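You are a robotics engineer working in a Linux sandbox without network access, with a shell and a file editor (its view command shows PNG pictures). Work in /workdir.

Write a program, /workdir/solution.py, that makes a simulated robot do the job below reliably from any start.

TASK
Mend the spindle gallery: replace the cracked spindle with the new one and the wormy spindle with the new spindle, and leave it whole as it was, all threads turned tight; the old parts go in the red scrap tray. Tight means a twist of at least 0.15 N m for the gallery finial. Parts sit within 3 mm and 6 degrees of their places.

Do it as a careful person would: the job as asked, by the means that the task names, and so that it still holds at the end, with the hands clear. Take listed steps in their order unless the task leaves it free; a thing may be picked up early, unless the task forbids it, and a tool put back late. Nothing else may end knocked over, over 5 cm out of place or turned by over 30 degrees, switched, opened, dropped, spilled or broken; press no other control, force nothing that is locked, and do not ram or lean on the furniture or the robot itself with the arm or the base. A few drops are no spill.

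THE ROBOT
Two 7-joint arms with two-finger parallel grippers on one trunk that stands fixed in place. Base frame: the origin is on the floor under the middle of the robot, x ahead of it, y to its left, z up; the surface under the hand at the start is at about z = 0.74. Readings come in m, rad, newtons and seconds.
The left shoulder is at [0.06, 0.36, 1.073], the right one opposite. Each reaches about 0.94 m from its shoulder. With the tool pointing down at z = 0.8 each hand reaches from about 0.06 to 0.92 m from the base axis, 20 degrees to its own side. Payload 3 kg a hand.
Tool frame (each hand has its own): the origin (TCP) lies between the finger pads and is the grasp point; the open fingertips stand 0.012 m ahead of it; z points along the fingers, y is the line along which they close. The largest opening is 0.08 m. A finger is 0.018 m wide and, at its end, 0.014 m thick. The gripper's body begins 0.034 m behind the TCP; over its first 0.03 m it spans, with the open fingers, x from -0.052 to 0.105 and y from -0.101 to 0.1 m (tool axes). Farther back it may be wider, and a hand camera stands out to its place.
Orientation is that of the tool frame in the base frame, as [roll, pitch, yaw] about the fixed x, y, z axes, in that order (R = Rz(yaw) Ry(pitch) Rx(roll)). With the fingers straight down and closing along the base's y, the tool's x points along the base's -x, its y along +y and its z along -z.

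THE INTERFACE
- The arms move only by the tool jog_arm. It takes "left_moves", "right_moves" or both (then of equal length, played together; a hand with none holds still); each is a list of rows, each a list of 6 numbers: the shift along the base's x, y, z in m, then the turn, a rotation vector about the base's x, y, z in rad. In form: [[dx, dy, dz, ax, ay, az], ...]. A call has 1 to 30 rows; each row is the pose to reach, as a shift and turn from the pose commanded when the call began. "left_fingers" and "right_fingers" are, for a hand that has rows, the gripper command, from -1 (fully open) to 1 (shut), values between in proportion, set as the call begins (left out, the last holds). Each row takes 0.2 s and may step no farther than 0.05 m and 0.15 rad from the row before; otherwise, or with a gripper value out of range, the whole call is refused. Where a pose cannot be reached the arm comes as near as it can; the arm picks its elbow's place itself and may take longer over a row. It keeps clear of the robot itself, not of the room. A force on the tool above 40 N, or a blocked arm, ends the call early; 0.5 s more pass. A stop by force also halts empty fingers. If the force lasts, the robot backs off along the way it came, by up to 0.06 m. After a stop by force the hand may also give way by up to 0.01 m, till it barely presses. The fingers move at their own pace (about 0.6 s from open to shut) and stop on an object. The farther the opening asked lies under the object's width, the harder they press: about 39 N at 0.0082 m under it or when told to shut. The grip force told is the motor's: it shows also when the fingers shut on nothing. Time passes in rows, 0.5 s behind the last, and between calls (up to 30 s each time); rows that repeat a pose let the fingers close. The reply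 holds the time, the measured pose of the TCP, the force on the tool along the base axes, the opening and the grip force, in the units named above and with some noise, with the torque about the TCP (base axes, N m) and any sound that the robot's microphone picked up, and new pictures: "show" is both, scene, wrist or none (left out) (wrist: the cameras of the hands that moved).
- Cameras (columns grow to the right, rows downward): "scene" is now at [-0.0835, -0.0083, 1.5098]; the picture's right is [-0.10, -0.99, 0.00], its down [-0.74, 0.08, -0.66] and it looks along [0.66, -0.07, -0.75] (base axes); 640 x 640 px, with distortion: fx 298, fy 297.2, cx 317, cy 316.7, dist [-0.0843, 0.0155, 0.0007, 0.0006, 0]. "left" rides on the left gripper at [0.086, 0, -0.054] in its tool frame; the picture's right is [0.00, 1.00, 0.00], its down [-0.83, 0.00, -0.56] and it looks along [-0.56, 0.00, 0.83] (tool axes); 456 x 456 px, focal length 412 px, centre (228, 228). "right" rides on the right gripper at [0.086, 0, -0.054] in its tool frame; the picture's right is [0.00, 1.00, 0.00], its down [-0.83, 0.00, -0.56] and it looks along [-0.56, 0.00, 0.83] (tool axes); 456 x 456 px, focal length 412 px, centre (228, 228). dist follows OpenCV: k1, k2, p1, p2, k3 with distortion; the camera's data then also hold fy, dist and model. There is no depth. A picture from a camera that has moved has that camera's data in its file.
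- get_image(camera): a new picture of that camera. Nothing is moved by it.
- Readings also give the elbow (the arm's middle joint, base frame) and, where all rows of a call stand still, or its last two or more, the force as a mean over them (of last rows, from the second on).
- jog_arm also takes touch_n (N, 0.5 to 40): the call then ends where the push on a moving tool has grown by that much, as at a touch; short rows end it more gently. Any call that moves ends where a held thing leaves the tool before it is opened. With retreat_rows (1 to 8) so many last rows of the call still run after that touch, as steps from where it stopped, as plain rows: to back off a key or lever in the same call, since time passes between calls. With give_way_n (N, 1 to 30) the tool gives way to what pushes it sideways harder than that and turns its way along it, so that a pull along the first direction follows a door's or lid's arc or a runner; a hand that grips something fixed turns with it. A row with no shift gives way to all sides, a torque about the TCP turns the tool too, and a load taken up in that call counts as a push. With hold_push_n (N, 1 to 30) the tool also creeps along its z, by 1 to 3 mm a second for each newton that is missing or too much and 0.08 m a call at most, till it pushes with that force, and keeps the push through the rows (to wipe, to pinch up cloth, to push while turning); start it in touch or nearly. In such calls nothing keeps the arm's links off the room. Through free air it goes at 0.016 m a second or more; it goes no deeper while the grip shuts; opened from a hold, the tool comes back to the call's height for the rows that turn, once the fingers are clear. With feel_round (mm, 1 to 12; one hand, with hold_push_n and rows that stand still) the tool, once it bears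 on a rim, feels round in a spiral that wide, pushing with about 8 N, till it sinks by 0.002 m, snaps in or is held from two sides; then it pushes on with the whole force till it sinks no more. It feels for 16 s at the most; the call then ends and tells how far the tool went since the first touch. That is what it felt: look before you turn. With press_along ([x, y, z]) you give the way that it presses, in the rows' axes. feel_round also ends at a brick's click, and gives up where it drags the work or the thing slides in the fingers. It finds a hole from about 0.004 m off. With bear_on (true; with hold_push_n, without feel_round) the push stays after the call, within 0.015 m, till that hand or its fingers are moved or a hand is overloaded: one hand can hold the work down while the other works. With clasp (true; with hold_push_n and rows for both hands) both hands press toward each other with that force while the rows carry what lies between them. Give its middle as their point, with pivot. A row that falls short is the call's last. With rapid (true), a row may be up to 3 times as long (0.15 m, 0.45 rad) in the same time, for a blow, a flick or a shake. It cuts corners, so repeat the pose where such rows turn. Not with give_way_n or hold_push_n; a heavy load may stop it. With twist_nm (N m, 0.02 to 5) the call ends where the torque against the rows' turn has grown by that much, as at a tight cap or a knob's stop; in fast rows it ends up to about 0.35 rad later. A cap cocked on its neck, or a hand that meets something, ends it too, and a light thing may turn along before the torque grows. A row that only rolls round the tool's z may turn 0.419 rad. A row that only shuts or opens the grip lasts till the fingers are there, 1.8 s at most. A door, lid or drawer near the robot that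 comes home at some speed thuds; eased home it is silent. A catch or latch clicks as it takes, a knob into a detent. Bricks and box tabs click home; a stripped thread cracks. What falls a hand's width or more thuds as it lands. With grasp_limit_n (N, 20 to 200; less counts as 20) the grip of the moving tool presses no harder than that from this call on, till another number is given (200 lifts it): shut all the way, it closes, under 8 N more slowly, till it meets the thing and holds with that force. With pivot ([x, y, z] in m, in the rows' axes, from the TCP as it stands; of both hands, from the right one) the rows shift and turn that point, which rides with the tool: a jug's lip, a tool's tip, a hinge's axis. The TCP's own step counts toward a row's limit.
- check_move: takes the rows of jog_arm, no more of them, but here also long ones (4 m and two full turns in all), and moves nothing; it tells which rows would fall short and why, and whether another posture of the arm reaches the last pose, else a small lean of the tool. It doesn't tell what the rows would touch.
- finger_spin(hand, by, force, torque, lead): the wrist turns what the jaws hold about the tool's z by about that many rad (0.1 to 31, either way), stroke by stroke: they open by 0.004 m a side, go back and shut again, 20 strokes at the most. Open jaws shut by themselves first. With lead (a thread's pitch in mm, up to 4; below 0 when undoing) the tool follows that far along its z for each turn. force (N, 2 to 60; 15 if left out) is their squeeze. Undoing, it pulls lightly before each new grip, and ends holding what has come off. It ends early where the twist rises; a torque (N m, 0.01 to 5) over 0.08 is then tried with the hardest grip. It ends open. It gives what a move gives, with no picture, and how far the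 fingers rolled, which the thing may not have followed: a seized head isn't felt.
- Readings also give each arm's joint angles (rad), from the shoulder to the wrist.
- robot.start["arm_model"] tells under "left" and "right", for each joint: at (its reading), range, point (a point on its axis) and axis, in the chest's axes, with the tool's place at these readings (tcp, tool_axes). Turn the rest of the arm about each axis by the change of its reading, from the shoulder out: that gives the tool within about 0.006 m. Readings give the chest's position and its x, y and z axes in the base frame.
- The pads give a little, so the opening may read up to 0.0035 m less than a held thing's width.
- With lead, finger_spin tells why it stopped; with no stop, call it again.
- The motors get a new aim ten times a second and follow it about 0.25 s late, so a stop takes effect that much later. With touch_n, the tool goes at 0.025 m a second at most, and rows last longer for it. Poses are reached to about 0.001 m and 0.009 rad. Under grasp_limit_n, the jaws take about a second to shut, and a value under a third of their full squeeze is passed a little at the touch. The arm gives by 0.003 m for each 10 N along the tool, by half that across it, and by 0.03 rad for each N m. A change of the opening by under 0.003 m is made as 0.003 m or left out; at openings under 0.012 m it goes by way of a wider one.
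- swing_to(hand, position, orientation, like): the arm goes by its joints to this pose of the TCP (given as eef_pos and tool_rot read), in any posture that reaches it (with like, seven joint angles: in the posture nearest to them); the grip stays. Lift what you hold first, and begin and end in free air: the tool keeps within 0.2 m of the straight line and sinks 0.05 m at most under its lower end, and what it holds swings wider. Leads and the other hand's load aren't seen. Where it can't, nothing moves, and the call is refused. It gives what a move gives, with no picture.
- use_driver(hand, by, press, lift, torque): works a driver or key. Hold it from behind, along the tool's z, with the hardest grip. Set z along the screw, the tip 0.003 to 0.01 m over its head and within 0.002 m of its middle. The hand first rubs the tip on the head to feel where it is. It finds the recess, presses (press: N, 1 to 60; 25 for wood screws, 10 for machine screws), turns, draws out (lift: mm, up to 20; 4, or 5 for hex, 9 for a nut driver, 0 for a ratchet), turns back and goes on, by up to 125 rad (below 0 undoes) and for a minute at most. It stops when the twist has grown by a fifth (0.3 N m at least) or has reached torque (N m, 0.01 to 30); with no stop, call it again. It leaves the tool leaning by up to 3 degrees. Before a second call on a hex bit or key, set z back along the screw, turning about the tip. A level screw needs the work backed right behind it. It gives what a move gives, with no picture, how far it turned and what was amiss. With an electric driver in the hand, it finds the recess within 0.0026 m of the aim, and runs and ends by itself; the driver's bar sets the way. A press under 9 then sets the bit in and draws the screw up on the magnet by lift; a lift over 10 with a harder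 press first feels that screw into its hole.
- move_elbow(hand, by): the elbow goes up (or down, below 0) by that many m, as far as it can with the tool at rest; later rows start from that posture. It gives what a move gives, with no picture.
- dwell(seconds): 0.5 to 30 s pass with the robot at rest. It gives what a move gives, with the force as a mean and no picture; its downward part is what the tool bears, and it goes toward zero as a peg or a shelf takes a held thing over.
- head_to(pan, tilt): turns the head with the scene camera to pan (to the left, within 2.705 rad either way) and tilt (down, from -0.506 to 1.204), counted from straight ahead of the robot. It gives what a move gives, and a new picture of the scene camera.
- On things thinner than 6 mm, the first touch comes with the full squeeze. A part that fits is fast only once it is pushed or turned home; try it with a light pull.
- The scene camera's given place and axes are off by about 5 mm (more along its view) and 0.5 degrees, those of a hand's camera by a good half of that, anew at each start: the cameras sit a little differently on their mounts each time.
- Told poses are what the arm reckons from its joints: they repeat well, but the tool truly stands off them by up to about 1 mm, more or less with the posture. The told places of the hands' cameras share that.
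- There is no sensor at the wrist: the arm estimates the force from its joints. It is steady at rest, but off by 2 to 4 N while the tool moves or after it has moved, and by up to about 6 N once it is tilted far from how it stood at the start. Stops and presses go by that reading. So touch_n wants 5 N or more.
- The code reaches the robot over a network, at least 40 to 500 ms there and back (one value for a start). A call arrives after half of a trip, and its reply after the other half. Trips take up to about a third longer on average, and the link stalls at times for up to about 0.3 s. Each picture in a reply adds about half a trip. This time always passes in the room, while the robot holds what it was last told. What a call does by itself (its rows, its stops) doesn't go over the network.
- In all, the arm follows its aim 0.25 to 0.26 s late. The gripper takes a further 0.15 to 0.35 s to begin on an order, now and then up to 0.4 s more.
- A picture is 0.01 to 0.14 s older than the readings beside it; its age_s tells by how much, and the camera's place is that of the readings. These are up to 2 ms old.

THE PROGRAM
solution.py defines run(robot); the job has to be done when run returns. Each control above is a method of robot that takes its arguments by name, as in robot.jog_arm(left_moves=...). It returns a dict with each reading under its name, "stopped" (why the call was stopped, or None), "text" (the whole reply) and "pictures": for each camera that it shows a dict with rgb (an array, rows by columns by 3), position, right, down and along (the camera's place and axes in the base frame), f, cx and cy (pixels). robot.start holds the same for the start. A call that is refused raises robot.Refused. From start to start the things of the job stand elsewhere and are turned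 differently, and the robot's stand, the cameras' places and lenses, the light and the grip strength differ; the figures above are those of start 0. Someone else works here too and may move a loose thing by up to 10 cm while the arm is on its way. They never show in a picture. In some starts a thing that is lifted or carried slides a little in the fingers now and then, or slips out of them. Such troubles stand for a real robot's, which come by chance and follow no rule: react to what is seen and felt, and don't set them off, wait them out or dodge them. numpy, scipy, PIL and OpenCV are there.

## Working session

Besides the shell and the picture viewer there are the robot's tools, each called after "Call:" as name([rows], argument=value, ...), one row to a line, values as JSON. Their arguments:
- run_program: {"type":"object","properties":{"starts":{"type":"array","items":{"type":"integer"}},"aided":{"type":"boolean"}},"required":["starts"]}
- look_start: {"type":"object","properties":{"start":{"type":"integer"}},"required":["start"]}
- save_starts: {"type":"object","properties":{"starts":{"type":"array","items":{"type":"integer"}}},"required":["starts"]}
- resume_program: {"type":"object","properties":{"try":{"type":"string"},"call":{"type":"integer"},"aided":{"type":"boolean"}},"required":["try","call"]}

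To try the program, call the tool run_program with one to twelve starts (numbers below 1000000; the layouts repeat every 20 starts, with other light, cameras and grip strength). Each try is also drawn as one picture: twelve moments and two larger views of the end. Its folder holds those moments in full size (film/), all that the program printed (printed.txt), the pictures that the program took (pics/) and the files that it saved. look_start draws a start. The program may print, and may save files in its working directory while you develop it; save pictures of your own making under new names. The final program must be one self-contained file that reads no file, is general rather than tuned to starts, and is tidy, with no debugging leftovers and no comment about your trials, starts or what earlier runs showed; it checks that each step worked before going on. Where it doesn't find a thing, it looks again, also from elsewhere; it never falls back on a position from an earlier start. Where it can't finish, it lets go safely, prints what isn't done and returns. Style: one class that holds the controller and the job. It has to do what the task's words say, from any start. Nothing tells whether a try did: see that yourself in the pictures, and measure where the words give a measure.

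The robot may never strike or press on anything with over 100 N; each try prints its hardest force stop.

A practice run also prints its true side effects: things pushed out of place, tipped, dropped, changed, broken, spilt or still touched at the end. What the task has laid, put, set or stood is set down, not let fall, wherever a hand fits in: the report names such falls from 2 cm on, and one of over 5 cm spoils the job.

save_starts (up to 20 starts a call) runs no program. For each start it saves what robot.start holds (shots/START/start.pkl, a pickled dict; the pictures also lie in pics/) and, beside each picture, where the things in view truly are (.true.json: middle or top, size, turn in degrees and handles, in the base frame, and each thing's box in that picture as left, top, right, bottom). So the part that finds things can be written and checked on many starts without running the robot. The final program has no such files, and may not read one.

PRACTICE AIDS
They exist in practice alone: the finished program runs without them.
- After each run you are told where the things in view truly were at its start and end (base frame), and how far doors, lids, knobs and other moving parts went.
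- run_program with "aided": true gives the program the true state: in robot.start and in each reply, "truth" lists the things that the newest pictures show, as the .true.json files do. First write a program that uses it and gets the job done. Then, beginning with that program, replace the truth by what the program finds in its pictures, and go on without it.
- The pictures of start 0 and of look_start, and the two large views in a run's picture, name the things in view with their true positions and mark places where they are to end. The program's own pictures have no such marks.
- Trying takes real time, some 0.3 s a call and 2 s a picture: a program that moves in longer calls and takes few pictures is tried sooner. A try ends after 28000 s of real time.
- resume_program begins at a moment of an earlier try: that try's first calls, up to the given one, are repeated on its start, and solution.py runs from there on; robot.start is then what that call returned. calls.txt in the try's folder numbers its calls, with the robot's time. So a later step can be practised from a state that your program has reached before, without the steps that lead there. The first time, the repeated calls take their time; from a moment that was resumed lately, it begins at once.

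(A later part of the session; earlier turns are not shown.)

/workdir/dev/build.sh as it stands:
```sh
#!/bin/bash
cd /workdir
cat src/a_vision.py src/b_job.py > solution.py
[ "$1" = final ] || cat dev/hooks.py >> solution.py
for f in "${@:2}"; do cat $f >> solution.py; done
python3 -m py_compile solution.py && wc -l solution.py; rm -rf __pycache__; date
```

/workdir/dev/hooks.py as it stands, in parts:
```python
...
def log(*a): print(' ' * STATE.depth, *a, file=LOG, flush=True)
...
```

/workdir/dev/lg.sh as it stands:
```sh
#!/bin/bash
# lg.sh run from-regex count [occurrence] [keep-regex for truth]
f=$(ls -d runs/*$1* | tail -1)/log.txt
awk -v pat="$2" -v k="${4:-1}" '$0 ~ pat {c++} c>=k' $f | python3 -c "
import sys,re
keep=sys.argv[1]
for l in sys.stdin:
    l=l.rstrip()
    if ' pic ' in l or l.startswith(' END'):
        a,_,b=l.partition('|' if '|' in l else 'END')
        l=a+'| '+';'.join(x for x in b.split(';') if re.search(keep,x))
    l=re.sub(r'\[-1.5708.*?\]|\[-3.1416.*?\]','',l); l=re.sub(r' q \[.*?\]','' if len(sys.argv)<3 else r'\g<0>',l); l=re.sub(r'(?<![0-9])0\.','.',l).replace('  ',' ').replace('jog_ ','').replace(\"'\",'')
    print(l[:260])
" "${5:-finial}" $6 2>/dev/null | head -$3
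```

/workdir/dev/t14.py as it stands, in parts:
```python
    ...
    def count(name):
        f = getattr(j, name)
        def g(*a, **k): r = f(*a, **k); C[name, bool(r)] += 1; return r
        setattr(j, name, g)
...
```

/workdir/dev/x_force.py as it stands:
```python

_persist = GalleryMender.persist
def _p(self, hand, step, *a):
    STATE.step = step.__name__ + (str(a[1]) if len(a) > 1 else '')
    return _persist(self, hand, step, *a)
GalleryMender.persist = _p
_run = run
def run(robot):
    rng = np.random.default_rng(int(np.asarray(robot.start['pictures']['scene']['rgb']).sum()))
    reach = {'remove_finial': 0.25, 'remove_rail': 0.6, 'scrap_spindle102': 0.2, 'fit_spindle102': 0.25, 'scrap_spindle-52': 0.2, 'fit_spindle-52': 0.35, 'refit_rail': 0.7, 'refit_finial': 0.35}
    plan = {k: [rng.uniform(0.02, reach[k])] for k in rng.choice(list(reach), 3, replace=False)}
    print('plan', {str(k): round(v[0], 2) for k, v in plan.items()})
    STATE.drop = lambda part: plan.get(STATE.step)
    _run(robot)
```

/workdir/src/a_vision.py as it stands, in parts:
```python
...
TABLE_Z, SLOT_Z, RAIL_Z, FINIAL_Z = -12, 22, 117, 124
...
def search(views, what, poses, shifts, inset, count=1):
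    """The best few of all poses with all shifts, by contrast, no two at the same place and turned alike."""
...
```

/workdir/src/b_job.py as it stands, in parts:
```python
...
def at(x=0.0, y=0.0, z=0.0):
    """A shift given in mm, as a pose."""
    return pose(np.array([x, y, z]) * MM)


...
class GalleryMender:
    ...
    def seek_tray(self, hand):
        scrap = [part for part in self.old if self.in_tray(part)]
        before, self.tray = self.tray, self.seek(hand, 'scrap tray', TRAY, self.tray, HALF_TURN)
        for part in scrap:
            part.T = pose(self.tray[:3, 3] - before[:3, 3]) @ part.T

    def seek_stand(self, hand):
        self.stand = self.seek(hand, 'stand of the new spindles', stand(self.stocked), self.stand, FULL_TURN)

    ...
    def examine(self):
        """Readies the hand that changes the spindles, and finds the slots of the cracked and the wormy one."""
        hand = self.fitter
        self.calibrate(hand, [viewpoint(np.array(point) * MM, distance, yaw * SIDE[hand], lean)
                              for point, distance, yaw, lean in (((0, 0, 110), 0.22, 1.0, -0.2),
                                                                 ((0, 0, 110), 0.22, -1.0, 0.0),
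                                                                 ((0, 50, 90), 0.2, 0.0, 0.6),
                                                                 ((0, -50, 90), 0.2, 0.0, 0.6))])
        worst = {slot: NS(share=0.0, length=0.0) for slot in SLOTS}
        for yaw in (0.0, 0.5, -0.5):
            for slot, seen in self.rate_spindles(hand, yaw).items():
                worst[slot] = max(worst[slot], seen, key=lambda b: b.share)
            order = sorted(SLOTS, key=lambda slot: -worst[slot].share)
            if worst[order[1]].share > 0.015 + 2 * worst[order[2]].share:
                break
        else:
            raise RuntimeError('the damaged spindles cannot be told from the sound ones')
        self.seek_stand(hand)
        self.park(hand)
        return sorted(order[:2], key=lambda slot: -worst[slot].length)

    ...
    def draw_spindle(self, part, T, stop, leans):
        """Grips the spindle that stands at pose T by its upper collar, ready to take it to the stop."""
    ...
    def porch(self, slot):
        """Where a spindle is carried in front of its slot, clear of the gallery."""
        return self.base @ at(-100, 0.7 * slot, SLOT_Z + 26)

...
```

```bash
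cd /workdir && python3 - <<'EOF'
import re, glob
for f in sorted(glob.glob('runs/0[12]*/log.txt')):
    L = open(f).read().split('\n'); out = []; on = False
    for i, l in enumerate(L):
        if "'lead': 1.0" in l:
            on = True; m = re.search(r'rolled: (\S+) strokes: (\d+)(.*)', l); out.append('spin%.1f%s' % (float(m[1]), '!' + m[3][10:22] if 'stopped' in m[3] else ''))
        elif on and "'twist_nm'" in l: out.append('HARD' + ('!' if '!!' in l else ''))
        elif on and ' pic ' in l:
            m = re.search(r'finial \[\S+ \S+ (\S+)\] y(-?\d+)', l)
            if m:
                s = '%s/%s' % (m[1][3:], m[2])
                if out[-1] != s: out.append(s)
        elif on and '< centre_on_finial' in l: out[-1] += '(%.1f)' % (1e3 * float(l.split()[-1]))
    if out: print(f[5:8], f[14:16], ' '.join(out[1:]).replace('the twist at', ''))
EOF
```

```text
015 44 94/-133(4.3) spin16.2 92/17(1.5) spin6.6! 91/85(0.3) HARD! 91/85
015 45 94/89(4.0) spin15.7 92/-95(1.4) spin5.0! 91/-21(0.3) HARD! 91/-21
015 48 94/-96(4.3) spin16.2 92/54(1.8) spin14.6! 91/123(0.5) HARD! 91/122
015 52 94/-126(5.4) spin15.7 92/55(2.7) spin12.6 91/34(1.3) spin15.7 91/33(1.1) HARD! 91/33
017 43 94/-133(3.8) spin15.7 92/47(1.2) HARD 91/-148(0.9) HARD 93/131
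017 46 94/172(4.3) spin15.7 92/-12(1.7) spin6.9! 91/71(0.7) HARD! 91/70
017 49 94/18(4.6) spin15.7 92/-157(2.4) spin5.0! 91/-97(1.4) HARD! 91/-99
017 50 94/-88(4.2) spin16.2 92/61(1.7) spin5.9! 91/143(0.8) HARD! 91/139
017 54 94/19(4.7) spin15.7 92/-163(2.6) spin5.4! 91/-102(1.2) HARD! 91/-104
017 55 94/25(4.0) spin15.7 92/-156(1.5) HARD 91/10(1.2) HARD 91/-90(0.5) HARD! 91/-90
017 56 94/171(4.2) spin15.7 92/-8(1.3) HARD 91/158(0.7) HARD! 91/118
017 57 94/2(4.6) spin15.7 92/-179(2.1) spin6.7! 91/-118(-0.2) HARD! 91/-122
019 60 55/57(4.5) spin8.4 55/57 97/-33 07/-33 spin17.3 03/73 35/-1 34/-1 36/-1 35/-1 35/-2 34/-1 35/-1 35/-2 34/-2 35/-1 34/-2 34/-1 35/-1 34/-2 34/-1 35/-2 34/-1 35/-2 35/-1
019 63 94/-174(4.5) spin15.7 92/6(2.2) spin5.8! 91/34(0.7) HARD! 91/31
019 69 55/7(2.4) spin6.6 55/7(5.6) spin0.0!the jaws are 55/7(3.9) spin0.0!the jaws are 55/7(3.7) spin0.0!the jaws are 55/7 97/-8 97/-19 spin17.5 94/64(5.6) spin15.5 92/-107(3.0) spin5.4! 91/-29(1.3) HARD! 91/-29
020 69 94/-85(5.9) spin15.5 92/106(3.1) spin5.0! 91/-180(-1.5) spin8.6! 91/179(3.6) spin10.0! 91/178(-1.2) spin14.9! 91/178(-1.3) spin3.8! 91/177(-0.1) HARD! 91/177
020 70 94/-35(4.0) spin15.7 92/148(1.8) spin8.2! 91/-137(2.0) HARD! 91/-141
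021 33 94/-43(3.0) spin15.5 92/147(0.1) spin5.7! 91/-134(-0.4) HARD! 91/-141
021 37 94/42(3.5) spin15.5 92/-128(1.6) spin6.2! 91/-60(0.6) HARD! 91/-61
021 41 94/-116(3.9) spin15.7 92/64(1.7) spin5.3! 91/151(0.5) HARD! 91/151
021 47 94/-35(4.0) spin15.7 92/147(1.5) spin8.1! 91/-125(0.5) HARD! 91/-129
021 51 94/-118(4.3) spin15.7 92/62(1.9) spin5.3! 91/151(1.0) HARD spin3.9! 91/148(0.3) HARD! 91/148
021 53 94/-122(4.2) spin15.5 92/69(1.6) spin9.5! 91/139(0.9) HARD! 91/139
021 58 94/-118(4.6) spin15.7 92/63(2.3) spin5.4! 91/148(0.9) HARD spin7.6 91/147(0.9) HARD! 91/147
021 59 94/-123(4.1) spin15.5 92/71(1.8) spin7.6! 91/145(1.1) HARD! 91/143
021 62 94/14(4.2) spin15.7 92/-167(1.5) spin9.5! 91/-82(1.0) HARD! 91/-82
021 65 94/72(4.1) spin15.5 92/-98(1.8) spin5.0! 91/-28(1.4) HARD spin0.4! 91/-28(0.7) HARD spin8.0! 91/-30(1.1) HARD! 91/-30
021 66 94/-108(4.2) spin15.7 92/72(1.7) spin5.5! 91/147(1.0) HARD! 91/147
```

```bash
cd /workdir && python3 - <<'EOF'
def rep(a, b, n=1):
    global s
    assert s.count(a) == n, (a, s.count(a))
    s = s.replace(a, b)
s = open('src/b_job.py').read()
rep('''        hand = self.fitter
        self.seek_tray(hand)
        if part.home:
            self.draw_spindle(part, self.base @ at(0, slot, SLOT_Z), self.porch(slot), (0.7, 0.55))
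''', '''        hand = self.fitter
        self.seek_tray(hand)
        if part.home:
            self.seek_stand(hand)
            self.draw_spindle(part, self.base @ at(0, slot, SLOT_Z), self.porch(slot), (0.7, 0.55, 0.3))
''')
open('src/b_job.py', 'w').write(s)
EOF
cp src/b_job.py dev/b_job_v21.py; dev/build.sh dev dev/x_force.py
```

```text
1701 solution.py
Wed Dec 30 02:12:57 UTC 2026
```

Call:
run_program(starts=[39,60,61,63,64,67,68,71,62,65], aided=true)

```text
start 39: the program ran to its end; ended at 1496 s after 609 calls; force stops 0; side effects: none; picture: runs/022_start39/film.png
truly, at the start (base frame, m): spindle middle [0.465, 0.185, 0.808], turned -90.0 degrees; spindle middle [0.62, 0.047, 0.818], turned -90.0 degrees; spindle middle [0.465, 0.125, 0.808], turned -90.0 degrees; spindle middle [0.62, -0.107, 0.818], turned -90.0 degrees; top rail middle [0.62, -0.005, 0.869], turned -90.0 degrees; gallery finial middle [0.62, -0.005, 0.891], turned -90.0 degrees; cracked spindle middle [0.62, 0.097, 0.818], turned -90.0 degrees; wormy spindle middle [0.62, -0.057, 0.818], turned -90.0 degrees; scrap tray top [0.464, -0.131, 0.744], turned -77.0 degrees; red tape gun middle [0.564, 0.434, 0.769], turned 10.0 degrees; red scrap tray middle [0.464, -0.131, 0.757], turned -77.0 degrees; gallery base middle [0.62, -0.005, 0.817], turned -90.0 degrees
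truly, at the end (base frame, m): spindle middle [0.619, -0.056, 0.818], turned 137.0 degrees; spindle middle [0.62, 0.048, 0.818], turned -91.0 degrees; spindle middle [0.62, 0.097, 0.818], turned -83.0 degrees; spindle middle [0.62, -0.106, 0.818], turned -90.0 degrees; top rail middle [0.62, -0.004, 0.869], turned -90.0 degrees; gallery finial middle [0.62, -0.004, 0.891], turned 149.0 degrees; cracked spindle middle [0.443, -0.144, 0.754], turned -153.0 degrees; wormy spindle middle [0.486, -0.107, 0.754], turned 178.0 degrees; scrap tray top [0.464, -0.131, 0.744], turned -77.0 degrees; red tape gun middle [0.564, 0.434, 0.769], turned 10.0 degrees; brown carton right bottom flap middle [0.442, 0.655, 0.745], turned to -0.0 degrees (shut 90.0, open 0.0); brown carton back bottom flap middle [0.438, 0.685, 0.751], turned to 0.0 degrees (shut 90.0, open 0.0); brown carton right wall middle [0.53, 0.655, 0.745], turned to 2.0 degrees (shut 90.0, open 0.0)
truly, parts that move: brown carton right bottom flap turns from 90 (shut) to 0 (open) degrees: -0 at the start, -0 to -0 on the way, -0 at the end; brown carton back bottom flap turns from 90 (shut) to 0 (open) degrees: 0 at the start, 0 to 0 on the way, 0 at the end; brown carton right wall turns from 90 (shut) to 0 (open) degrees: 2 at the start, 2 to 2 on the way, 2 at the end; brown carton back wall turns from 90 (shut) to 0 (open) degrees: 178 at the start, 178 to 178 on the way, 178 at the end
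plan {'refit_rail': 0.18, 'fit_spindle102': 0.25, 'fit_spindle-52': 0.07}
The top rail slipped out of the right hand; it will be picked up again.
Setback: the new spindle slipped out of the left hand.
Setback: the new spindle slipped out of the left hand.
Setback: the top rail is no longer where it was seen.
Setback: the top rail slipped out of the right hand.
The gallery is mended.

start 60: the program ran to its end; ended at 2086 s after 1012 calls; force stops 0; side effects: none; picture: runs/022_start60/film.png
truly, at the start (base frame, m): spindle middle [0.515, 0.185, 0.808], turned -90.0 degrees; spindle middle [0.67, 0.047, 0.818], turned -90.0 degrees; spindle middle [0.515, 0.125, 0.808], turned -90.0 degrees; spindle middle [0.67, -0.107, 0.818], turned -90.0 degrees; top rail middle [0.67, -0.005, 0.869], turned -90.0 degrees; gallery finial middle [0.67, -0.005, 0.891], turned -90.0 degrees; cracked spindle middle [0.67, 0.097, 0.818], turned -90.0 degrees; wormy spindle middle [0.67, -0.057, 0.818], turned -90.0 degrees; scrap tray top [0.497, -0.109, 0.744], turned -90.0 degrees; red tape gun middle [0.614, 0.434, 0.769], turned 10.0 degrees; spindle gallery leaflet middle [0.837, -0.047, 0.873], turned -93.0 degrees; red scrap tray middle [0.497, -0.109, 0.757], turned -90.0 degrees; gallery base middle [0.67, -0.005, 0.817], turned -90.0 degrees
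truly, at the end (base frame, m): spindle middle [0.669, -0.056, 0.818], turned -90.0 degrees; spindle middle [0.67, 0.048, 0.818], turned -91.0 degrees; spindle middle [0.67, 0.098, 0.818], turned -92.0 degrees; spindle middle [0.67, -0.106, 0.818], turned -90.0 degrees; top rail middle [0.67, -0.003, 0.869], turned -90.0 degrees; gallery finial middle [0.669, -0.004, 0.891], turned 168.0 degrees; cracked spindle middle [0.499, -0.097, 0.754], turned -151.0 degrees; wormy spindle middle [0.473, -0.132, 0.754], turned -166.0 degrees; scrap tray top [0.497, -0.109, 0.744], turned -90.0 degrees; red tape gun middle [0.614, 0.434, 0.769], turned 10.0 degrees; brown carton right bottom flap middle [0.492, 0.655, 0.745], turned to -0.0 degrees (shut 90.0, open 0.0); brown carton back bottom flap middle [0.488, 0.685, 0.751], turned to 0.0 degrees (shut 90.0, open 0.0)
truly, parts that move: brown carton right bottom flap turns from 90 (shut) to 0 (open) degrees: -0 at the start, -0 to -0 on the way, -0 at the end; brown carton back bottom flap turns from 90 (shut) to 0 (open) degrees: 0 at the start, 0 to 0 on the way, 0 at the end
plan {'refit_finial': 0.09, 'refit_rail': 0.1, 'remove_rail': 0.37}
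Setback: the top rail slipped out of the right hand.
Setback: the top rail slipped out of the right hand.
Setback: the finial slipped out of the right hand.
Setback: the finial cannot be brought into a proper grip.
Setback: the finial cannot be brought into a proper grip.
Setback: the finial cannot be brought into a proper grip.
The gallery is mended.

start 61: the program ran to its end; ended at 1230 s after 543 calls; force stops 1, the hardest at 42 N; side effects: none; picture: runs/022_start61/film.png
truly, at the start (base frame, m): spindle middle [0.515, 0.135, 0.808], turned -90.0 degrees; spindle middle [0.67, -0.003, 0.818], turned -90.0 degrees; spindle middle [0.515, 0.075, 0.808], turned -90.0 degrees; spindle middle [0.67, -0.157, 0.818], turned -90.0 degrees; top rail middle [0.67, -0.055, 0.869], turned -90.0 degrees; gallery finial middle [0.67, -0.055, 0.891], turned -90.0 degrees; cracked spindle middle [0.67, 0.047, 0.818], turned -90.0 degrees; wormy spindle middle [0.67, -0.107, 0.818], turned -90.0 degrees; scrap tray top [0.512, -0.159, 0.744], turned -85.0 degrees; red tape gun middle [0.614, 0.384, 0.769], turned 10.0 degrees; red scrap tray middle [0.512, -0.159, 0.757], turned -85.0 degrees; gallery base middle [0.67, -0.055, 0.817], turned -90.0 degrees
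truly, at the end (base frame, m): spindle middle [0.67, -0.108, 0.818], turned -90.0 degrees; spindle middle [0.671, -0.004, 0.818], turned -90.0 degrees; spindle middle [0.671, 0.046, 0.818], turned -90.0 degrees; spindle middle [0.67, -0.158, 0.818], turned -91.0 degrees; top rail middle [0.67, -0.056, 0.869], turned -90.0 degrees; gallery finial middle [0.67, -0.056, 0.891], turned 163.0 degrees; cracked spindle middle [0.512, -0.175, 0.754], turned -24.0 degrees; wormy spindle middle [0.495, -0.142, 0.754], turned -25.0 degrees; scrap tray top [0.503, -0.161, 0.744], turned -83.0 degrees; red tape gun middle [0.614, 0.384, 0.769], turned 10.0 degrees; brown carton right bottom flap middle [0.493, 0.605, 0.745], turned to -0.0 degrees (shut 90.0, open 0.0); brown carton back bottom flap middle [0.489, 0.635, 0.751], turned to 0.0 degrees (shut 90.0, open 0.0); red scrap tray middle [0.503, -0.161, 0.757], turned -83.0 degrees; brown carton back wall middle [0.58, 0.635, 0.751], turned to 178.0 degrees (shut 90.0, open 0.0)
truly, parts that move: brown carton right bottom flap turns from 90 (shut) to 0 (open) degrees: -0 at the start, -0 to -0 on the way, -0 at the end; brown carton back bottom flap turns from 90 (shut) to 0 (open) degrees: 0 at the start, 0 to 0 on the way, 0 at the end; brown carton right wall turns from 90 (shut) to 0 (open) degrees: 2 at the start, 2 to 2 on the way, 2 at the end; brown carton back wall turns from 90 (shut) to 0 (open) degrees: 178 at the start, 178 to 178 on the way, 178 at the end
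plan {'refit_rail': 0.68, 'remove_finial': 0.24, 'refit_finial': 0.14}
Setback: the finial slipped out of the right hand.
Setback: the top rail slipped out of the right hand.
Setback: the finial slipped out of the right hand.
The gallery is mended.

start 63: the program ran to its end; ended at 1104 s after 492 calls; force stops 0; side effects: none; picture: runs/022_start63/film.png
truly, at the start (base frame, m): spindle middle [0.515, 0.135, 0.808], turned -90.0 degrees; spindle middle [0.67, -0.003, 0.818], turned -90.0 degrees; spindle middle [0.515, 0.075, 0.808], turned -90.0 degrees; spindle middle [0.67, -0.157, 0.818], turned -90.0 degrees; top rail middle [0.67, -0.055, 0.869], turned -90.0 degrees; gallery finial middle [0.67, -0.055, 0.891], turned -90.0 degrees; cracked spindle middle [0.67, 0.047, 0.818], turned -90.0 degrees; wormy spindle middle [0.67, -0.107, 0.818], turned -90.0 degrees; scrap tray top [0.495, -0.081, 0.744], turned -78.0 degrees; red tape gun middle [0.614, 0.384, 0.769], turned 10.0 degrees; spindle gallery leaflet middle [0.863, -0.001, 0.873], turned -97.0 degrees; gallery base middle [0.67, -0.055, 0.817], turned -90.0 degrees; red scrap tray middle [0.495, -0.081, 0.757], turned -78.0 degrees
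truly, at the end (base frame, m): spindle middle [0.669, -0.107, 0.818], turned -90.0 degrees; spindle middle [0.67, -0.003, 0.818], turned -90.0 degrees; spindle middle [0.67, 0.047, 0.818], turned -90.0 degrees; spindle middle [0.67, -0.157, 0.818], turned -90.0 degrees; top rail middle [0.67, -0.054, 0.869], turned -90.0 degrees; gallery finial middle [0.67, -0.055, 0.891], turned 163.0 degrees; cracked spindle middle [0.498, -0.099, 0.754], turned -139.0 degrees; wormy spindle middle [0.515, -0.056, 0.754], turned -155.0 degrees; scrap tray top [0.494, -0.082, 0.744], turned -78.0 degrees; red tape gun middle [0.614, 0.384, 0.769], turned 10.0 degrees; brown carton right bottom flap middle [0.492, 0.605, 0.745], turned to -0.0 degrees (shut 90.0, open 0.0); brown carton back bottom flap middle [0.488, 0.635, 0.751], turned to 0.0 degrees (shut 90.0, open 0.0); brown carton right wall middle [0.58, 0.605, 0.745], turned to 2.0 degrees (shut 90.0, open 0.0); brown carton back wall middle [0.58, 0.635, 0.751], turned to 178.0 degrees (shut 90.0, open 0.0)
truly, parts that move: brown carton right bottom flap turns from 90 (shut) to 0 (open) degrees: -0 at the start, -0 to -0 on the way, -0 at the end; brown carton back bottom flap turns from 90 (shut) to 0 (open) degrees: 0 at the start, 0 to 0 on the way, 0 at the end; brown carton right wall turns from 90 (shut) to 0 (open) degrees: 2 at the start, 2 to 2 on the way, 2 at the end; brown carton back wall turns from 90 (shut) to 0 (open) degrees: 178 at the start, 178 to 178 on the way, 178 at the end
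plan {'scrap_spindle102': 0.06, 'scrap_spindle-52': 0.08, 'fit_spindle102': 0.23}
Setback: the cracked spindle slipped out of the left hand.
Setback: the wormy spindle slipped out of the left hand.
The gallery is mended.

start 64: the program ran to its end; ended at 1288 s after 549 calls; force stops 0; side effects: none; picture: runs/022_start64/film.png
truly, at the start (base frame, m): spindle middle [0.465, 0.235, 0.808], turned -90.0 degrees; spindle middle [0.62, 0.097, 0.818], turned -90.0 degrees; spindle middle [0.465, 0.175, 0.808], turned -90.0 degrees; spindle middle [0.62, -0.057, 0.818], turned -90.0 degrees; top rail middle [0.62, 0.045, 0.869], turned -90.0 degrees; gallery finial middle [0.62, 0.045, 0.891], turned -90.0 degrees; cracked spindle middle [0.62, 0.147, 0.818], turned -90.0 degrees; wormy spindle middle [0.62, -0.007, 0.818], turned -90.0 degrees; scrap tray top [0.47, -0.081, 0.744], turned -86.0 degrees; red scrap tray middle [0.47, -0.081, 0.757], turned -86.0 degrees; gallery base middle [0.62, 0.045, 0.817], turned -90.0 degrees; red tape gun middle [0.564, 0.484, 0.769], turned 10.0 degrees
truly, at the end (base frame, m): spindle middle [0.62, -0.006, 0.818], turned 81.0 degrees; spindle middle [0.621, 0.098, 0.818], turned -92.0 degrees; spindle middle [0.62, 0.148, 0.818], turned -90.0 degrees; spindle middle [0.619, -0.056, 0.818], turned -94.0 degrees; top rail middle [0.62, 0.047, 0.869], turned -90.0 degrees; gallery finial middle [0.62, 0.046, 0.891], turned 31.0 degrees; cracked spindle middle [0.461, -0.107, 0.754], turned -143.0 degrees; wormy spindle middle [0.455, -0.06, 0.754], turned 37.0 degrees; scrap tray top [0.46, -0.082, 0.744], turned -84.0 degrees; red tape gun middle [0.564, 0.484, 0.769], turned 10.0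 degrees
truly, parts that move: brown carton right wall turns from 90 (shut) to 0 (open) degrees: 2 at the start, 2 to 2 on the way, 2 at the end; brown carton right bottom flap turns from 90 (shut) to 0 (open) degrees: -0 at the start, -0 to -0 on the way, -0 at the end; brown carton back top flap turns from 90 (shut) to 0 (open) degrees: 0 at the start, 0 to 0 on the way, 0 at the end; brown carton back wall turns from 90 (shut) to 0 (open) degrees: 178 at the start, 178 to 178 on the way, 178 at the end
plan {'remove_rail': 0.45, 'fit_spindle-52': 0.12, 'refit_rail': 0.55}
Setback: the top rail slipped out of the right hand.
Setback: the new spindle slipped out of the left hand.
Setback: the top rail slipped out of the right hand.
The gallery is mended.

start 67: the program ran to its end; ended at 1361 s after 575 calls; force stops 0; side effects: none; picture: runs/022_start67/film.png
truly, at the start (base frame, m): spindle middle [0.515, 0.135, 0.808], turned -90.0 degrees; spindle middle [0.67, -0.003, 0.818], turned -90.0 degrees; spindle middle [0.515, 0.075, 0.808], turned -90.0 degrees; spindle middle [0.67, -0.157, 0.818], turned -90.0 degrees; top rail middle [0.67, -0.055, 0.869], turned -90.0 degrees; gallery finial middle [0.67, -0.055, 0.891], turned -90.0 degrees; cracked spindle middle [0.67, 0.047, 0.818], turned -90.0 degrees; wormy spindle middle [0.67, -0.107, 0.818], turned -90.0 degrees; scrap tray top [0.506, -0.134, 0.744], turned -103.0 degrees; red scrap tray middle [0.506, -0.134, 0.757], turned -103.0 degrees; gallery base middle [0.67, -0.055, 0.817], turned -90.0 degrees; red tape gun middle [0.614, 0.384, 0.769], turned 10.0 degrees
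truly, at the end (base frame, m): spindle middle [0.671, -0.107, 0.818], turned -92.0 degrees; spindle middle [0.671, -0.003, 0.818], turned -87.0 degrees; spindle middle [0.671, 0.047, 0.818], turned -90.0 degrees; spindle middle [0.67, -0.157, 0.818], turned -90.0 degrees; top rail middle [0.67, -0.056, 0.869], turned -90.0 degrees; gallery finial middle [0.671, -0.055, 0.891], turned 137.0 degrees; cracked spindle middle [0.49, -0.13, 0.754], turned -44.0 degrees; wormy spindle middle [0.628, -0.123, 0.769], turned -106.0 degrees; scrap tray top [0.485, -0.132, 0.744], turned -95.0 degrees; red tape gun middle [0.614, 0.384, 0.769], turned 10.0 degrees; brown carton right bottom flap middle [0.492, 0.605, 0.745], turned to -0.0 degrees (shut 90.0, open 0.0); brown carton back bottom flap middle [0.488, 0.635, 0.751], turned to 0.0 degrees (shut 90.0, open 0.0); brown carton back wall middle [0.58, 0.635, 0.751], turned to 178.0 degrees (shut 90.0, open 0.0)
truly, parts that move: brown carton right bottom flap turns from 90 (shut) to 0 (open) degrees: -0 at the start, -0 to -0 on the way, -0 at the end; brown carton back bottom flap turns from 90 (shut) to 0 (open) degrees: 0 at the start, 0 to 0 on the way, 0 at the end; brown carton back wall turns from 90 (shut) to 0 (open) degrees: 178 at the start, 178 to 178 on the way, 178 at the end
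plan {'scrap_spindle-52': 0.11, 'fit_spindle102': 0.22, 'refit_rail': 0.62}
Setback: the wormy spindle slipped out of the left hand.
Setback: the wormy spindle is not to be found.
Setback: the top rail slipped out of the right hand.
The gallery is mended.

start 68: the program ran to its end; ended at 1149 s after 473 calls; force stops 0; side effects: none; picture: runs/022_start68/film.png
truly, at the start (base frame, m): spindle middle [0.465, 0.135, 0.808], turned -90.0 degrees; spindle middle [0.62, -0.003, 0.818], turned -90.0 degrees; spindle middle [0.465, 0.075, 0.808], turned -90.0 degrees; spindle middle [0.62, -0.157, 0.818], turned -90.0 degrees; top rail middle [0.62, -0.055, 0.869], turned -90.0 degrees; gallery finial middle [0.62, -0.055, 0.891], turned -90.0 degrees; cracked spindle middle [0.62, 0.047, 0.818], turned -90.0 degrees; wormy spindle middle [0.62, -0.107, 0.818], turned -90.0 degrees; scrap tray top [0.451, -0.178, 0.744], turned -84.0 degrees; gallery base middle [0.62, -0.055, 0.817], turned -90.0 degrees; red tape gun middle [0.564, 0.384, 0.769], turned 10.0 degrees; red scrap tray middle [0.451, -0.178, 0.757], turned -84.0 degrees
truly, at the end (base frame, m): spindle middle [0.62, -0.108, 0.818], turned -90.0 degrees; spindle middle [0.62, -0.003, 0.818], turned -91.0 degrees; spindle middle [0.621, 0.047, 0.818], turned -67.0 degrees; spindle middle [0.619, -0.157, 0.818], turned -90.0 degrees; top rail middle [0.621, -0.056, 0.869], turned -90.0 degrees; gallery finial middle [0.62, -0.056, 0.891], turned -80.0 degrees; cracked spindle middle [0.425, -0.188, 0.754], turned 21.0 degrees; wormy spindle middle [0.482, -0.153, 0.754], turned -179.0 degrees; scrap tray top [0.451, -0.178, 0.744], turned -84.0 degrees; red tape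 gun middle [0.564, 0.384, 0.769], turned 10.0 degrees; brown carton back bottom flap middle [0.439, 0.635, 0.751], turned to 0.0 degrees (shut 90.0, open 0.0); red scrap tray middle [0.451, -0.178, 0.757], turned -84.0 degrees; brown carton back wall middle [0.53, 0.635, 0.751], turned to 178.0 degrees (shut 90.0, open 0.0)
truly, parts that move: brown carton right bottom flap turns from 90 (shut) to 0 (open) degrees: -0 at the start, -0 to -0 on the way, -0 at the end; brown carton back bottom flap turns from 90 (shut) to 0 (open) degrees: 0 at the start, 0 to 0 on the way, 0 at the end; brown carton back wall turns from 90 (shut) to 0 (open) degrees: 178 at the start, 178 to 178 on the way, 178 at the end; brown carton back top flap turns from 90 (shut) to 0 (open) degrees: 0 at the start, 0 to 0 on the way, 0 at the end
plan {'fit_spindle102': 0.08, 'scrap_spindle102': 0.15, 'scrap_spindle-52': 0.2}
Setback: the cracked spindle slipped out of the left hand.
Setback: the new spindle slipped out of the left hand.
Setback: the wormy spindle slipped out of the left hand.
The gallery is mended.

start 71: the program ran to its end; ended at 1471 s after 684 calls; force stops 1, the hardest at 40 N; side effects: gallery wormy was dropped, not set down; picture: runs/022_start71/film.png
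truly, at the start (base frame, m): spindle middle [0.515, 0.135, 0.808], turned -90.0 degrees; spindle middle [0.67, -0.003, 0.818], turned -90.0 degrees; spindle middle [0.515, 0.075, 0.808], turned -90.0 degrees; spindle middle [0.67, -0.157, 0.818], turned -90.0 degrees; top rail middle [0.67, -0.055, 0.869], turned -90.0 degrees; gallery finial middle [0.67, -0.055, 0.891], turned -90.0 degrees; cracked spindle middle [0.67, 0.047, 0.818], turned -90.0 degrees; wormy spindle middle [0.67, -0.107, 0.818], turned -90.0 degrees; scrap tray top [0.503, -0.184, 0.744], turned -83.0 degrees; red tape gun middle [0.614, 0.384, 0.769], turned 10.0 degrees; gallery base middle [0.67, -0.055, 0.817], turned -90.0 degrees; red scrap tray middle [0.503, -0.184, 0.757], turned -83.0 degrees; spindle gallery leaflet middle [0.903, 0.022, 0.873], turned -102.0 degrees
truly, at the end (base frame, m): spindle middle [0.67, -0.108, 0.818], turned -77.0 degrees; spindle middle [0.67, -0.003, 0.818], turned -97.0 degrees; spindle middle [0.67, 0.047, 0.818], turned -106.0 degrees; spindle middle [0.67, -0.157, 0.818], turned -101.0 degrees; top rail middle [0.67, -0.054, 0.869], turned -90.0 degrees; gallery finial middle [0.503, -0.089, 0.755], turned -126.0 degrees; cracked spindle middle [0.492, -0.189, 0.754], turned 30.0 degrees; wormy spindle middle [0.558, -0.094, 0.75], turned 106.0 degrees; scrap tray top [0.504, -0.218, 0.744], turned -83.0 degrees; red tape gun middle [0.614, 0.384, 0.769], turned 10.0 degrees; red scrap tray middle [0.504, -0.218, 0.757], turned -83.0 degrees; brown carton back bottom flap middle [0.488, 0.635, 0.751], turned to 0.0 degrees (shut 90.0, open 0.0); brown carton back wall middle [0.58, 0.635, 0.751], turned to 178.0 degrees (shut 90.0, open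 0.0)
truly, parts that move: brown carton back bottom flap turns from 90 (shut) to 0 (open) degrees: 0 at the start, 0 to 0 on the way, 0 at the end; brown carton back wall turns from 90 (shut) to 0 (open) degrees: 178 at the start, 178 to 178 on the way, 178 at the end; brown carton back top flap turns from 90 (shut) to 0 (open) degrees: 0 at the start, 0 to 0 on the way, 0 at the end
plan {'scrap_spindle-52': 0.15, 'scrap_spindle102': 0.07, 'fit_spindle-52': 0.14}
Setback: the cracked spindle slipped out of the left hand.
Setback: the wormy spindle slipped out of the left hand.
The top rail slipped out of the right hand; it will be picked up again.
Setback: the new spindle slipped out of the left hand.
Setback: the new spindle cannot be brought into a proper grip.
Setback: the finial is no longer where it was seen.
Setback: the right hand does not get down to the finial.
Setback: the right hand does not get down to the finial.
Setback: the right hand does not get down to the finial.
Setback: the right hand does not get down to the finial.
Setback: the right hand does not get down to the finial.
Giving up: too many setbacks in one step.
Not done: the finial is not tight.

start 62: the program ran to its end; ended at 1007 s after 469 calls; force stops 0; side effects: none; picture: runs/022_start62/film.png
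truly, at the start (base frame, m): spindle middle [0.565, 0.085, 0.808], turned -90.0 degrees; spindle middle [0.72, -0.053, 0.818], turned -90.0 degrees; spindle middle [0.565, 0.025, 0.808], turned -90.0 degrees; spindle middle [0.72, -0.207, 0.818], turned -90.0 degrees; top rail middle [0.72, -0.105, 0.869], turned -90.0 degrees; gallery finial middle [0.72, -0.105, 0.891], turned -90.0 degrees; cracked spindle middle [0.72, -0.003, 0.818], turned -90.0 degrees; wormy spindle middle [0.72, -0.157, 0.818], turned -90.0 degrees; scrap tray top [0.557, -0.152, 0.744], turned 167.0 degrees; red tape gun middle [0.664, 0.334, 0.769], turned 10.0 degrees; red scrap tray middle [0.557, -0.152, 0.757], turned 167.0 degrees; gallery base middle [0.72, -0.105, 0.817], turned -90.0 degrees
truly, at the end (base frame, m): spindle middle [0.719, -0.157, 0.818], turned -80.0 degrees; spindle middle [0.719, -0.053, 0.818], turned -90.0 degrees; spindle middle [0.719, -0.004, 0.818], turned -90.0 degrees; spindle middle [0.719, -0.207, 0.818], turned -90.0 degrees; top rail middle [0.72, -0.106, 0.869], turned -90.0 degrees; gallery finial middle [0.607, -0.067, 0.755], turned -90.0 degrees; cracked spindle middle [0.51, -0.11, 0.754], turned 114.0 degrees; wormy spindle middle [0.583, -0.193, 0.754], turned 107.0 degrees; scrap tray top [0.55, -0.149, 0.744], turned 166.0 degrees; brown carton right bottom flap middle [0.543, 0.555, 0.745], turned to -0.0 degrees (shut 90.0, open 0.0); brown carton back bottom flap middle [0.539, 0.585, 0.751], turned to 0.0 degrees (shut 90.0, open 0.0); red tape gun middle [0.664, 0.334, 0.769], turned 10.0 degrees; brown carton back wall middle [0.63, 0.585, 0.751], turned to 178.0 degrees (shut 90.0, open 0.0)
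truly, parts that move: brown carton right bottom flap turns from 90 (shut) to 0 (open) degrees: -0 at the start, -0 to -0 on the way, -0 at the end; brown carton back bottom flap turns from 90 (shut) to 0 (open) degrees: 0 at the start, 0 to 0 on the way, 0 at the end; brown carton right wall turns from 90 (shut) to 0 (open) degrees: 2 at the start, 2 to 2 on the way, 2 at the end; brown carton back wall turns from 90 (shut) to 0 (open) degrees: 178 at the start, 178 to 178 on the way, 178 at the end
plan {'remove_rail': 0.29, 'refit_finial': 0.22, 'scrap_spindle-52': 0.12}
Setback: the top rail slipped out of the right hand.
Setback: the wormy spindle slipped out of the left hand.
Setback: the finial slipped out of the right hand.
Setback: there is no getting at the finial where it lies.
Setback: there is no getting at the finial where it lies.
Setback: there is no getting at the finial where it lies.
Setback: there is no getting at the finial where it lies.
Setback: there is no getting at the finial where it lies.
Giving up: too many setbacks in one step.
Not done: the finial is not tight.

start 65: the program ran to its end; ended at 766 s after 252 calls; force stops 0; side effects: none; picture: runs/022_start65/film.png
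truly, at the start (base frame, m): spindle middle [0.615, 0.135, 0.808], turned -90.0 degrees; spindle middle [0.77, -0.003, 0.818], turned -90.0 degrees; spindle middle [0.615, 0.075, 0.808], turned -90.0 degrees; spindle middle [0.77, -0.157, 0.818], turned -90.0 degrees; top rail middle [0.77, -0.055, 0.869], turned -90.0 degrees; gallery finial middle [0.77, -0.055, 0.891], turned -90.0 degrees; cracked spindle middle [0.77, 0.047, 0.818], turned -90.0 degrees; wormy spindle middle [0.77, -0.107, 0.818], turned -90.0 degrees; scrap tray top [0.629, -0.161, 0.744], turned 94.0 degrees; red scrap tray middle [0.629, -0.161, 0.757], turned 94.0 degrees; red tape gun middle [0.714, 0.384, 0.769], turned 10.0 degrees; gallery base middle [0.77, -0.055, 0.817], turned -90.0 degrees
truly, at the end (base frame, m): spindle middle [0.615, 0.135, 0.808], turned -90.0 degrees; spindle middle [0.769, -0.003, 0.818], turned -90.0 degrees; spindle middle [0.615, 0.075, 0.808], turned -90.0 degrees; spindle middle [0.769, -0.157, 0.818], turned -90.0 degrees; top rail middle [0.769, -0.055, 0.869], turned -90.0 degrees; gallery finial middle [0.604, -0.052, 0.75], turned -94.0 degrees; cracked spindle middle [0.769, 0.047, 0.818], turned -90.0 degrees; wormy spindle middle [0.769, -0.107, 0.818], turned -90.0 degrees; scrap tray top [0.629, -0.161, 0.744], turned 94.0 degrees; brown carton right bottom flap middle [0.593, 0.605, 0.745], turned to -0.0 degrees (shut 90.0, open 0.0); brown carton back bottom flap middle [0.589, 0.635, 0.751], turned to 0.0 degrees (shut 90.0, open 0.0)
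truly, parts that move: brown carton right bottom flap turns from 90 (shut) to 0 (open) degrees: -0 at the start, -0 to -0 on the way, -0 at the end; brown carton back bottom flap turns from 90 (shut) to 0 (open) degrees: 0 at the start, 0 to 0 on the way, 0 at the end
plan {'scrap_spindle102': 0.09, 'remove_finial': 0.23, 'refit_rail': 0.07}
Setback: the finial slipped out of the right hand.
Setback: there is no getting at the finial where it lies.
Setback: there is no getting at the finial where it lies.
Setback: there is no getting at the finial where it lies.
Setback: there is no getting at the finial where it lies.
Setback: the jaws did not get a proper hold of the finial.
Giving up: too many setbacks in one step.
Not done: the cracked spindle is not in the tray; the cracked spindle is not replaced; the wormy spindle is not in the tray; the wormy spindle is not replaced; the finial is not tight.
```

```bash
cd /workdir && for r in 67 71; do echo == $r; grep -n "XX\|DROP\|< find\|< plan\|> scrap_spindle\|< seek <" runs/022_start$r/log.txt | cut -c1-130 | awk '/scrap_spindle wormy/{f=1} f' | head -16; grep "< find" runs/022_start$r/log.txt | head -2 | cut -c1-100; done; dev/lg.sh 022_start67 "DROP wormy" 130 1 "wormy|cracked|scrap" | grep "pic\|fit wood\|find" | cut -c1-200 | head -40
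```

```text
== 67
448:  > scrap_spindle wormy spindle -52
454:    < seek <[ 0.5049 -0.1339  0.741 ] h-12.6 t0.0>
460:    < seek <[0.5138 0.105  0.741 ] h-179.9 t0.0>
479:   DROP wormy spindle <[ 0.609  -0.0983  0.7974] h0.1 t0.2>
482:   XX scrap_spindle the wormy spindle slipped out of the left hand
484:  > scrap_spindle wormy spindle -52
491:    < seek <[ 0.5048 -0.1337  0.741 ] h-12.5 t0.0>
673:    XX find the wormy spindle is not to be found
675:  > scrap_spindle wormy spindle -52
681:    < seek <[ 0.5047 -0.134   0.741 ] h-12.6 t0.0>
774:   < find <[ 0.4633 -0.1615  0.7651] h-134.2 t93.4>
784:    < seek <[0.5134 0.105  0.741 ] h-179.9 t0.0>
903:   DROP top rail <[ 0.6304 -0.1275  0.9128] h0.1 t0.1>
906:   XX lower_rail the top rail slipped out of the right hand
974:     < find <[ 0.5662 -0.0915  0.7584] h-52.3 t89.9>
981:      < plan_shove [2]
   < find <[ 0.4677 -0.159   0.7553] h-131.2 t91.2>
   < find <[ 0.4633 -0.1615  0.7651] h-134.2 t93.4>
== 71
518:  > scrap_spindle wormy spindle -52
525:    < seek <[ 0.5046 -0.2171  0.7408] h7.1 t0.0>
531:    < seek <[0.5152 0.1052 0.7408] h179.8 t0.0>
574:    DROP wormy spindle <[ 0.5412 -0.1295  0.8029] h6.1 t20.1>
577:    XX lay_in_tray the wormy spindle slipped out of the left hand
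579:  > scrap_spindle wormy spindle -52
586:    < seek <[ 0.5046 -0.2171  0.7408] h7.1 t0.0>
618:   < find <[ 0.509  -0.2285  0.7553] h-72.2 t91.3>
630:    < seek <[0.5152 0.1053 0.7408] h179.8 t0.0>
651:    DROP new spindle <[0.5311 0.0673 0.789 ] h0.2 t0.1>
654:    XX insert_spindle the new spindle slipped out of the left hand
690:     < find <[ 0.5654 -0.0031  0.7517] h124.5 t91.1>
695:     < plan <[ 0.5853 -0.0322  0.7567] h124.3 t162.8> cost 1.90 lean 1.89 open 0.032 [-0.0057  0.      0.0351]
759:     < find <[0.5394 0.1955 0.751 ] h-165.4 t91.2>
764:     < plan <[0.6235 0.2172 0.7574] h-165.5 t154.2> cost 0.52 lean 1.14 open 0.032 [-0.0082  0.      0.0867]
824:     < find <[ 0.3906 -0.1155  0.7518] h-136.4 t91.8>
   < find <[ 0.593  -0.0087  0.7513] h-60.7 t91.2>
   < find <[ 0.5093 -0.2281  0.7559] h-68.1 t91.5>
    #248 pic left | cracked sp [.499, -.127, .754] y-43 t91; wormy sp [.629, -.123, .769] y-105 t62; red scrap tray [.506, -.134, .757] y-103 t0
  > find left wormy spindle
    #252 pic left | cracked sp [.499, -.127, .754] y-43 t91; wormy sp [.629, -.123, .769] y-105 t62; red scrap tray [.506, -.134, .757] y-103 t0
    #254 pic left | cracked sp [.499, -.127, .754] y-43 t91; wormy sp [.629, -.123, .769] y-105 t62; red scrap tray [.506, -.134, .757] y-103 t0
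    #256 pic left | cracked sp [.499, -.127, .754] y-43 t91; wormy sp [.629, -.123, .769] y-105 t62; red scrap tray [.506, -.134, .757] y-103 t0
    #258 pic left | cracked sp [.499, -.127, .754] y-43 t91; wormy sp [.629, -.123, .769] y-105 t62; red scrap tray [.506, -.134, .757] y-103 t0
    fit wood <[ .4685 -.1603 .756 ] h-133.2 t91.6> s.86 c.87
    fit wood <[ .468 -.1595 .7553] h-133.3 t91.2> s.83 c.72
    fit wood <[ .5275 -.0963 .7545] h-133.7 t88.8> s.68 c.76
    fit wood <[ .5274 -.0957 .7528] h-133.4 t88.3> s.66 c.72
    fit wood <[ .567 -.0811 .7288] h-41.4 t60.3> s.30 c.23
    fit wood <[ .5678 -.0814 .7303] h-41.5 t61.6> s.46 c.24
    fit wood <[ .675 -.1598 .8007] h-41.6 t117.2> s.23 c.20
    fit wood <[ .6751 -.16  .8021] h-41.5 t117.3> s.47 c.20
    fit wood <[ .715 -.3522 .7575] h.7 t84.6> s.39 c.15
    fit wood <[ .7144 -.3525 .7562] h.7 t84.2> s.36 c.12
    fit wood <[ .806 -.3513 .7571] h-176.6 t89.3> s.49 c.24
    fit wood <[ .8066 -.3503 .7567] h-176.8 t89.0> s.38 c.25
    fit wood <[ .7169 -.3336 .787 ] h161.5 t117.6> s.45 c.20
    fit wood <[ .7181 -.3329 .7874] h161.5 t118.2> s.37 c.19
    fit wood <[ .7901 -.3586 .7478] h161.5 t63.4> s.45 c.17
    fit wood <[ .7902 -.3596 .7484] h161.5 t63.3> s.36 c.14
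    #263 pic left | cracked sp [.499, -.127, .754] y-43 t91; wormy sp [.629, -.123, .769] y-105 t62; red scrap tray [.506, -.134, .757] y-103 t0
    #266 pic left | cracked sp [.499, -.127, .754] y-43 t91; wormy sp [.629, -.123, .769] y-105 t62; red scrap tray [.506, -.134, .757] y-103 t0
    #268 pic left | cracked sp [.499, -.127, .754] y-43 t91; wormy sp [.629, -.123, .769] y-105 t62; red scrap tray [.506, -.134, .757] y-103 t0
    #270 pic left | cracked sp [.499, -.127, .754] y-43 t91; wormy sp [.629, -.123, .769] y-105 t62; red scrap tray [.506, -.134, .757] y-103 t0
    fit wood <[ .4681 -.1597 .756 ] h-135.6 t90.5> s.86 c.86
    fit wood <[ .4677 -.1591 .7554] h-133.9 t91.2> s.81 c.78
    fit wood <[ .5256 -.0943 .7563] h72.2 t90.1> s.66 c.77
    fit wood <[ .5271 -.0953 .7535] h-134.0 t88.7> s.75 c.72
    fit wood <[ .3183 -.2715 .8096] h135.1 t123.5> s.30 c.15
    fit wood <[ .3185 -.2713 .8102] h135.1 t124.7> s.39 c.15
    fit wood <[ .3637 -.3182 .7647] h135.1 t55.1> s.30 c.13
    fit wood <[ .3638 -.3169 .7648] h135.1 t54.5> s.34 c.14
    fit wood <[ .5212 -.3558 .7527] h1.2 t87.1> s.37 c.27
    fit wood <[ .5205 -.3557 .7528] h1.2 t87.0> s.39 c.29
    fit wood <[ .6055 -.3514 .7574] h1.7 t91.5> s.40 c.25
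    fit wood <[ .6063 -.3518 .7573] h1.8 t91.8> s.33 c.24
    fit wood <[ .4902 -.0919 .7855] h172.8 t131.2> s.38 c.48
    fit wood <[ .4908 -.0921 .7852] h172.8 t130.8> s.35 c.46
```

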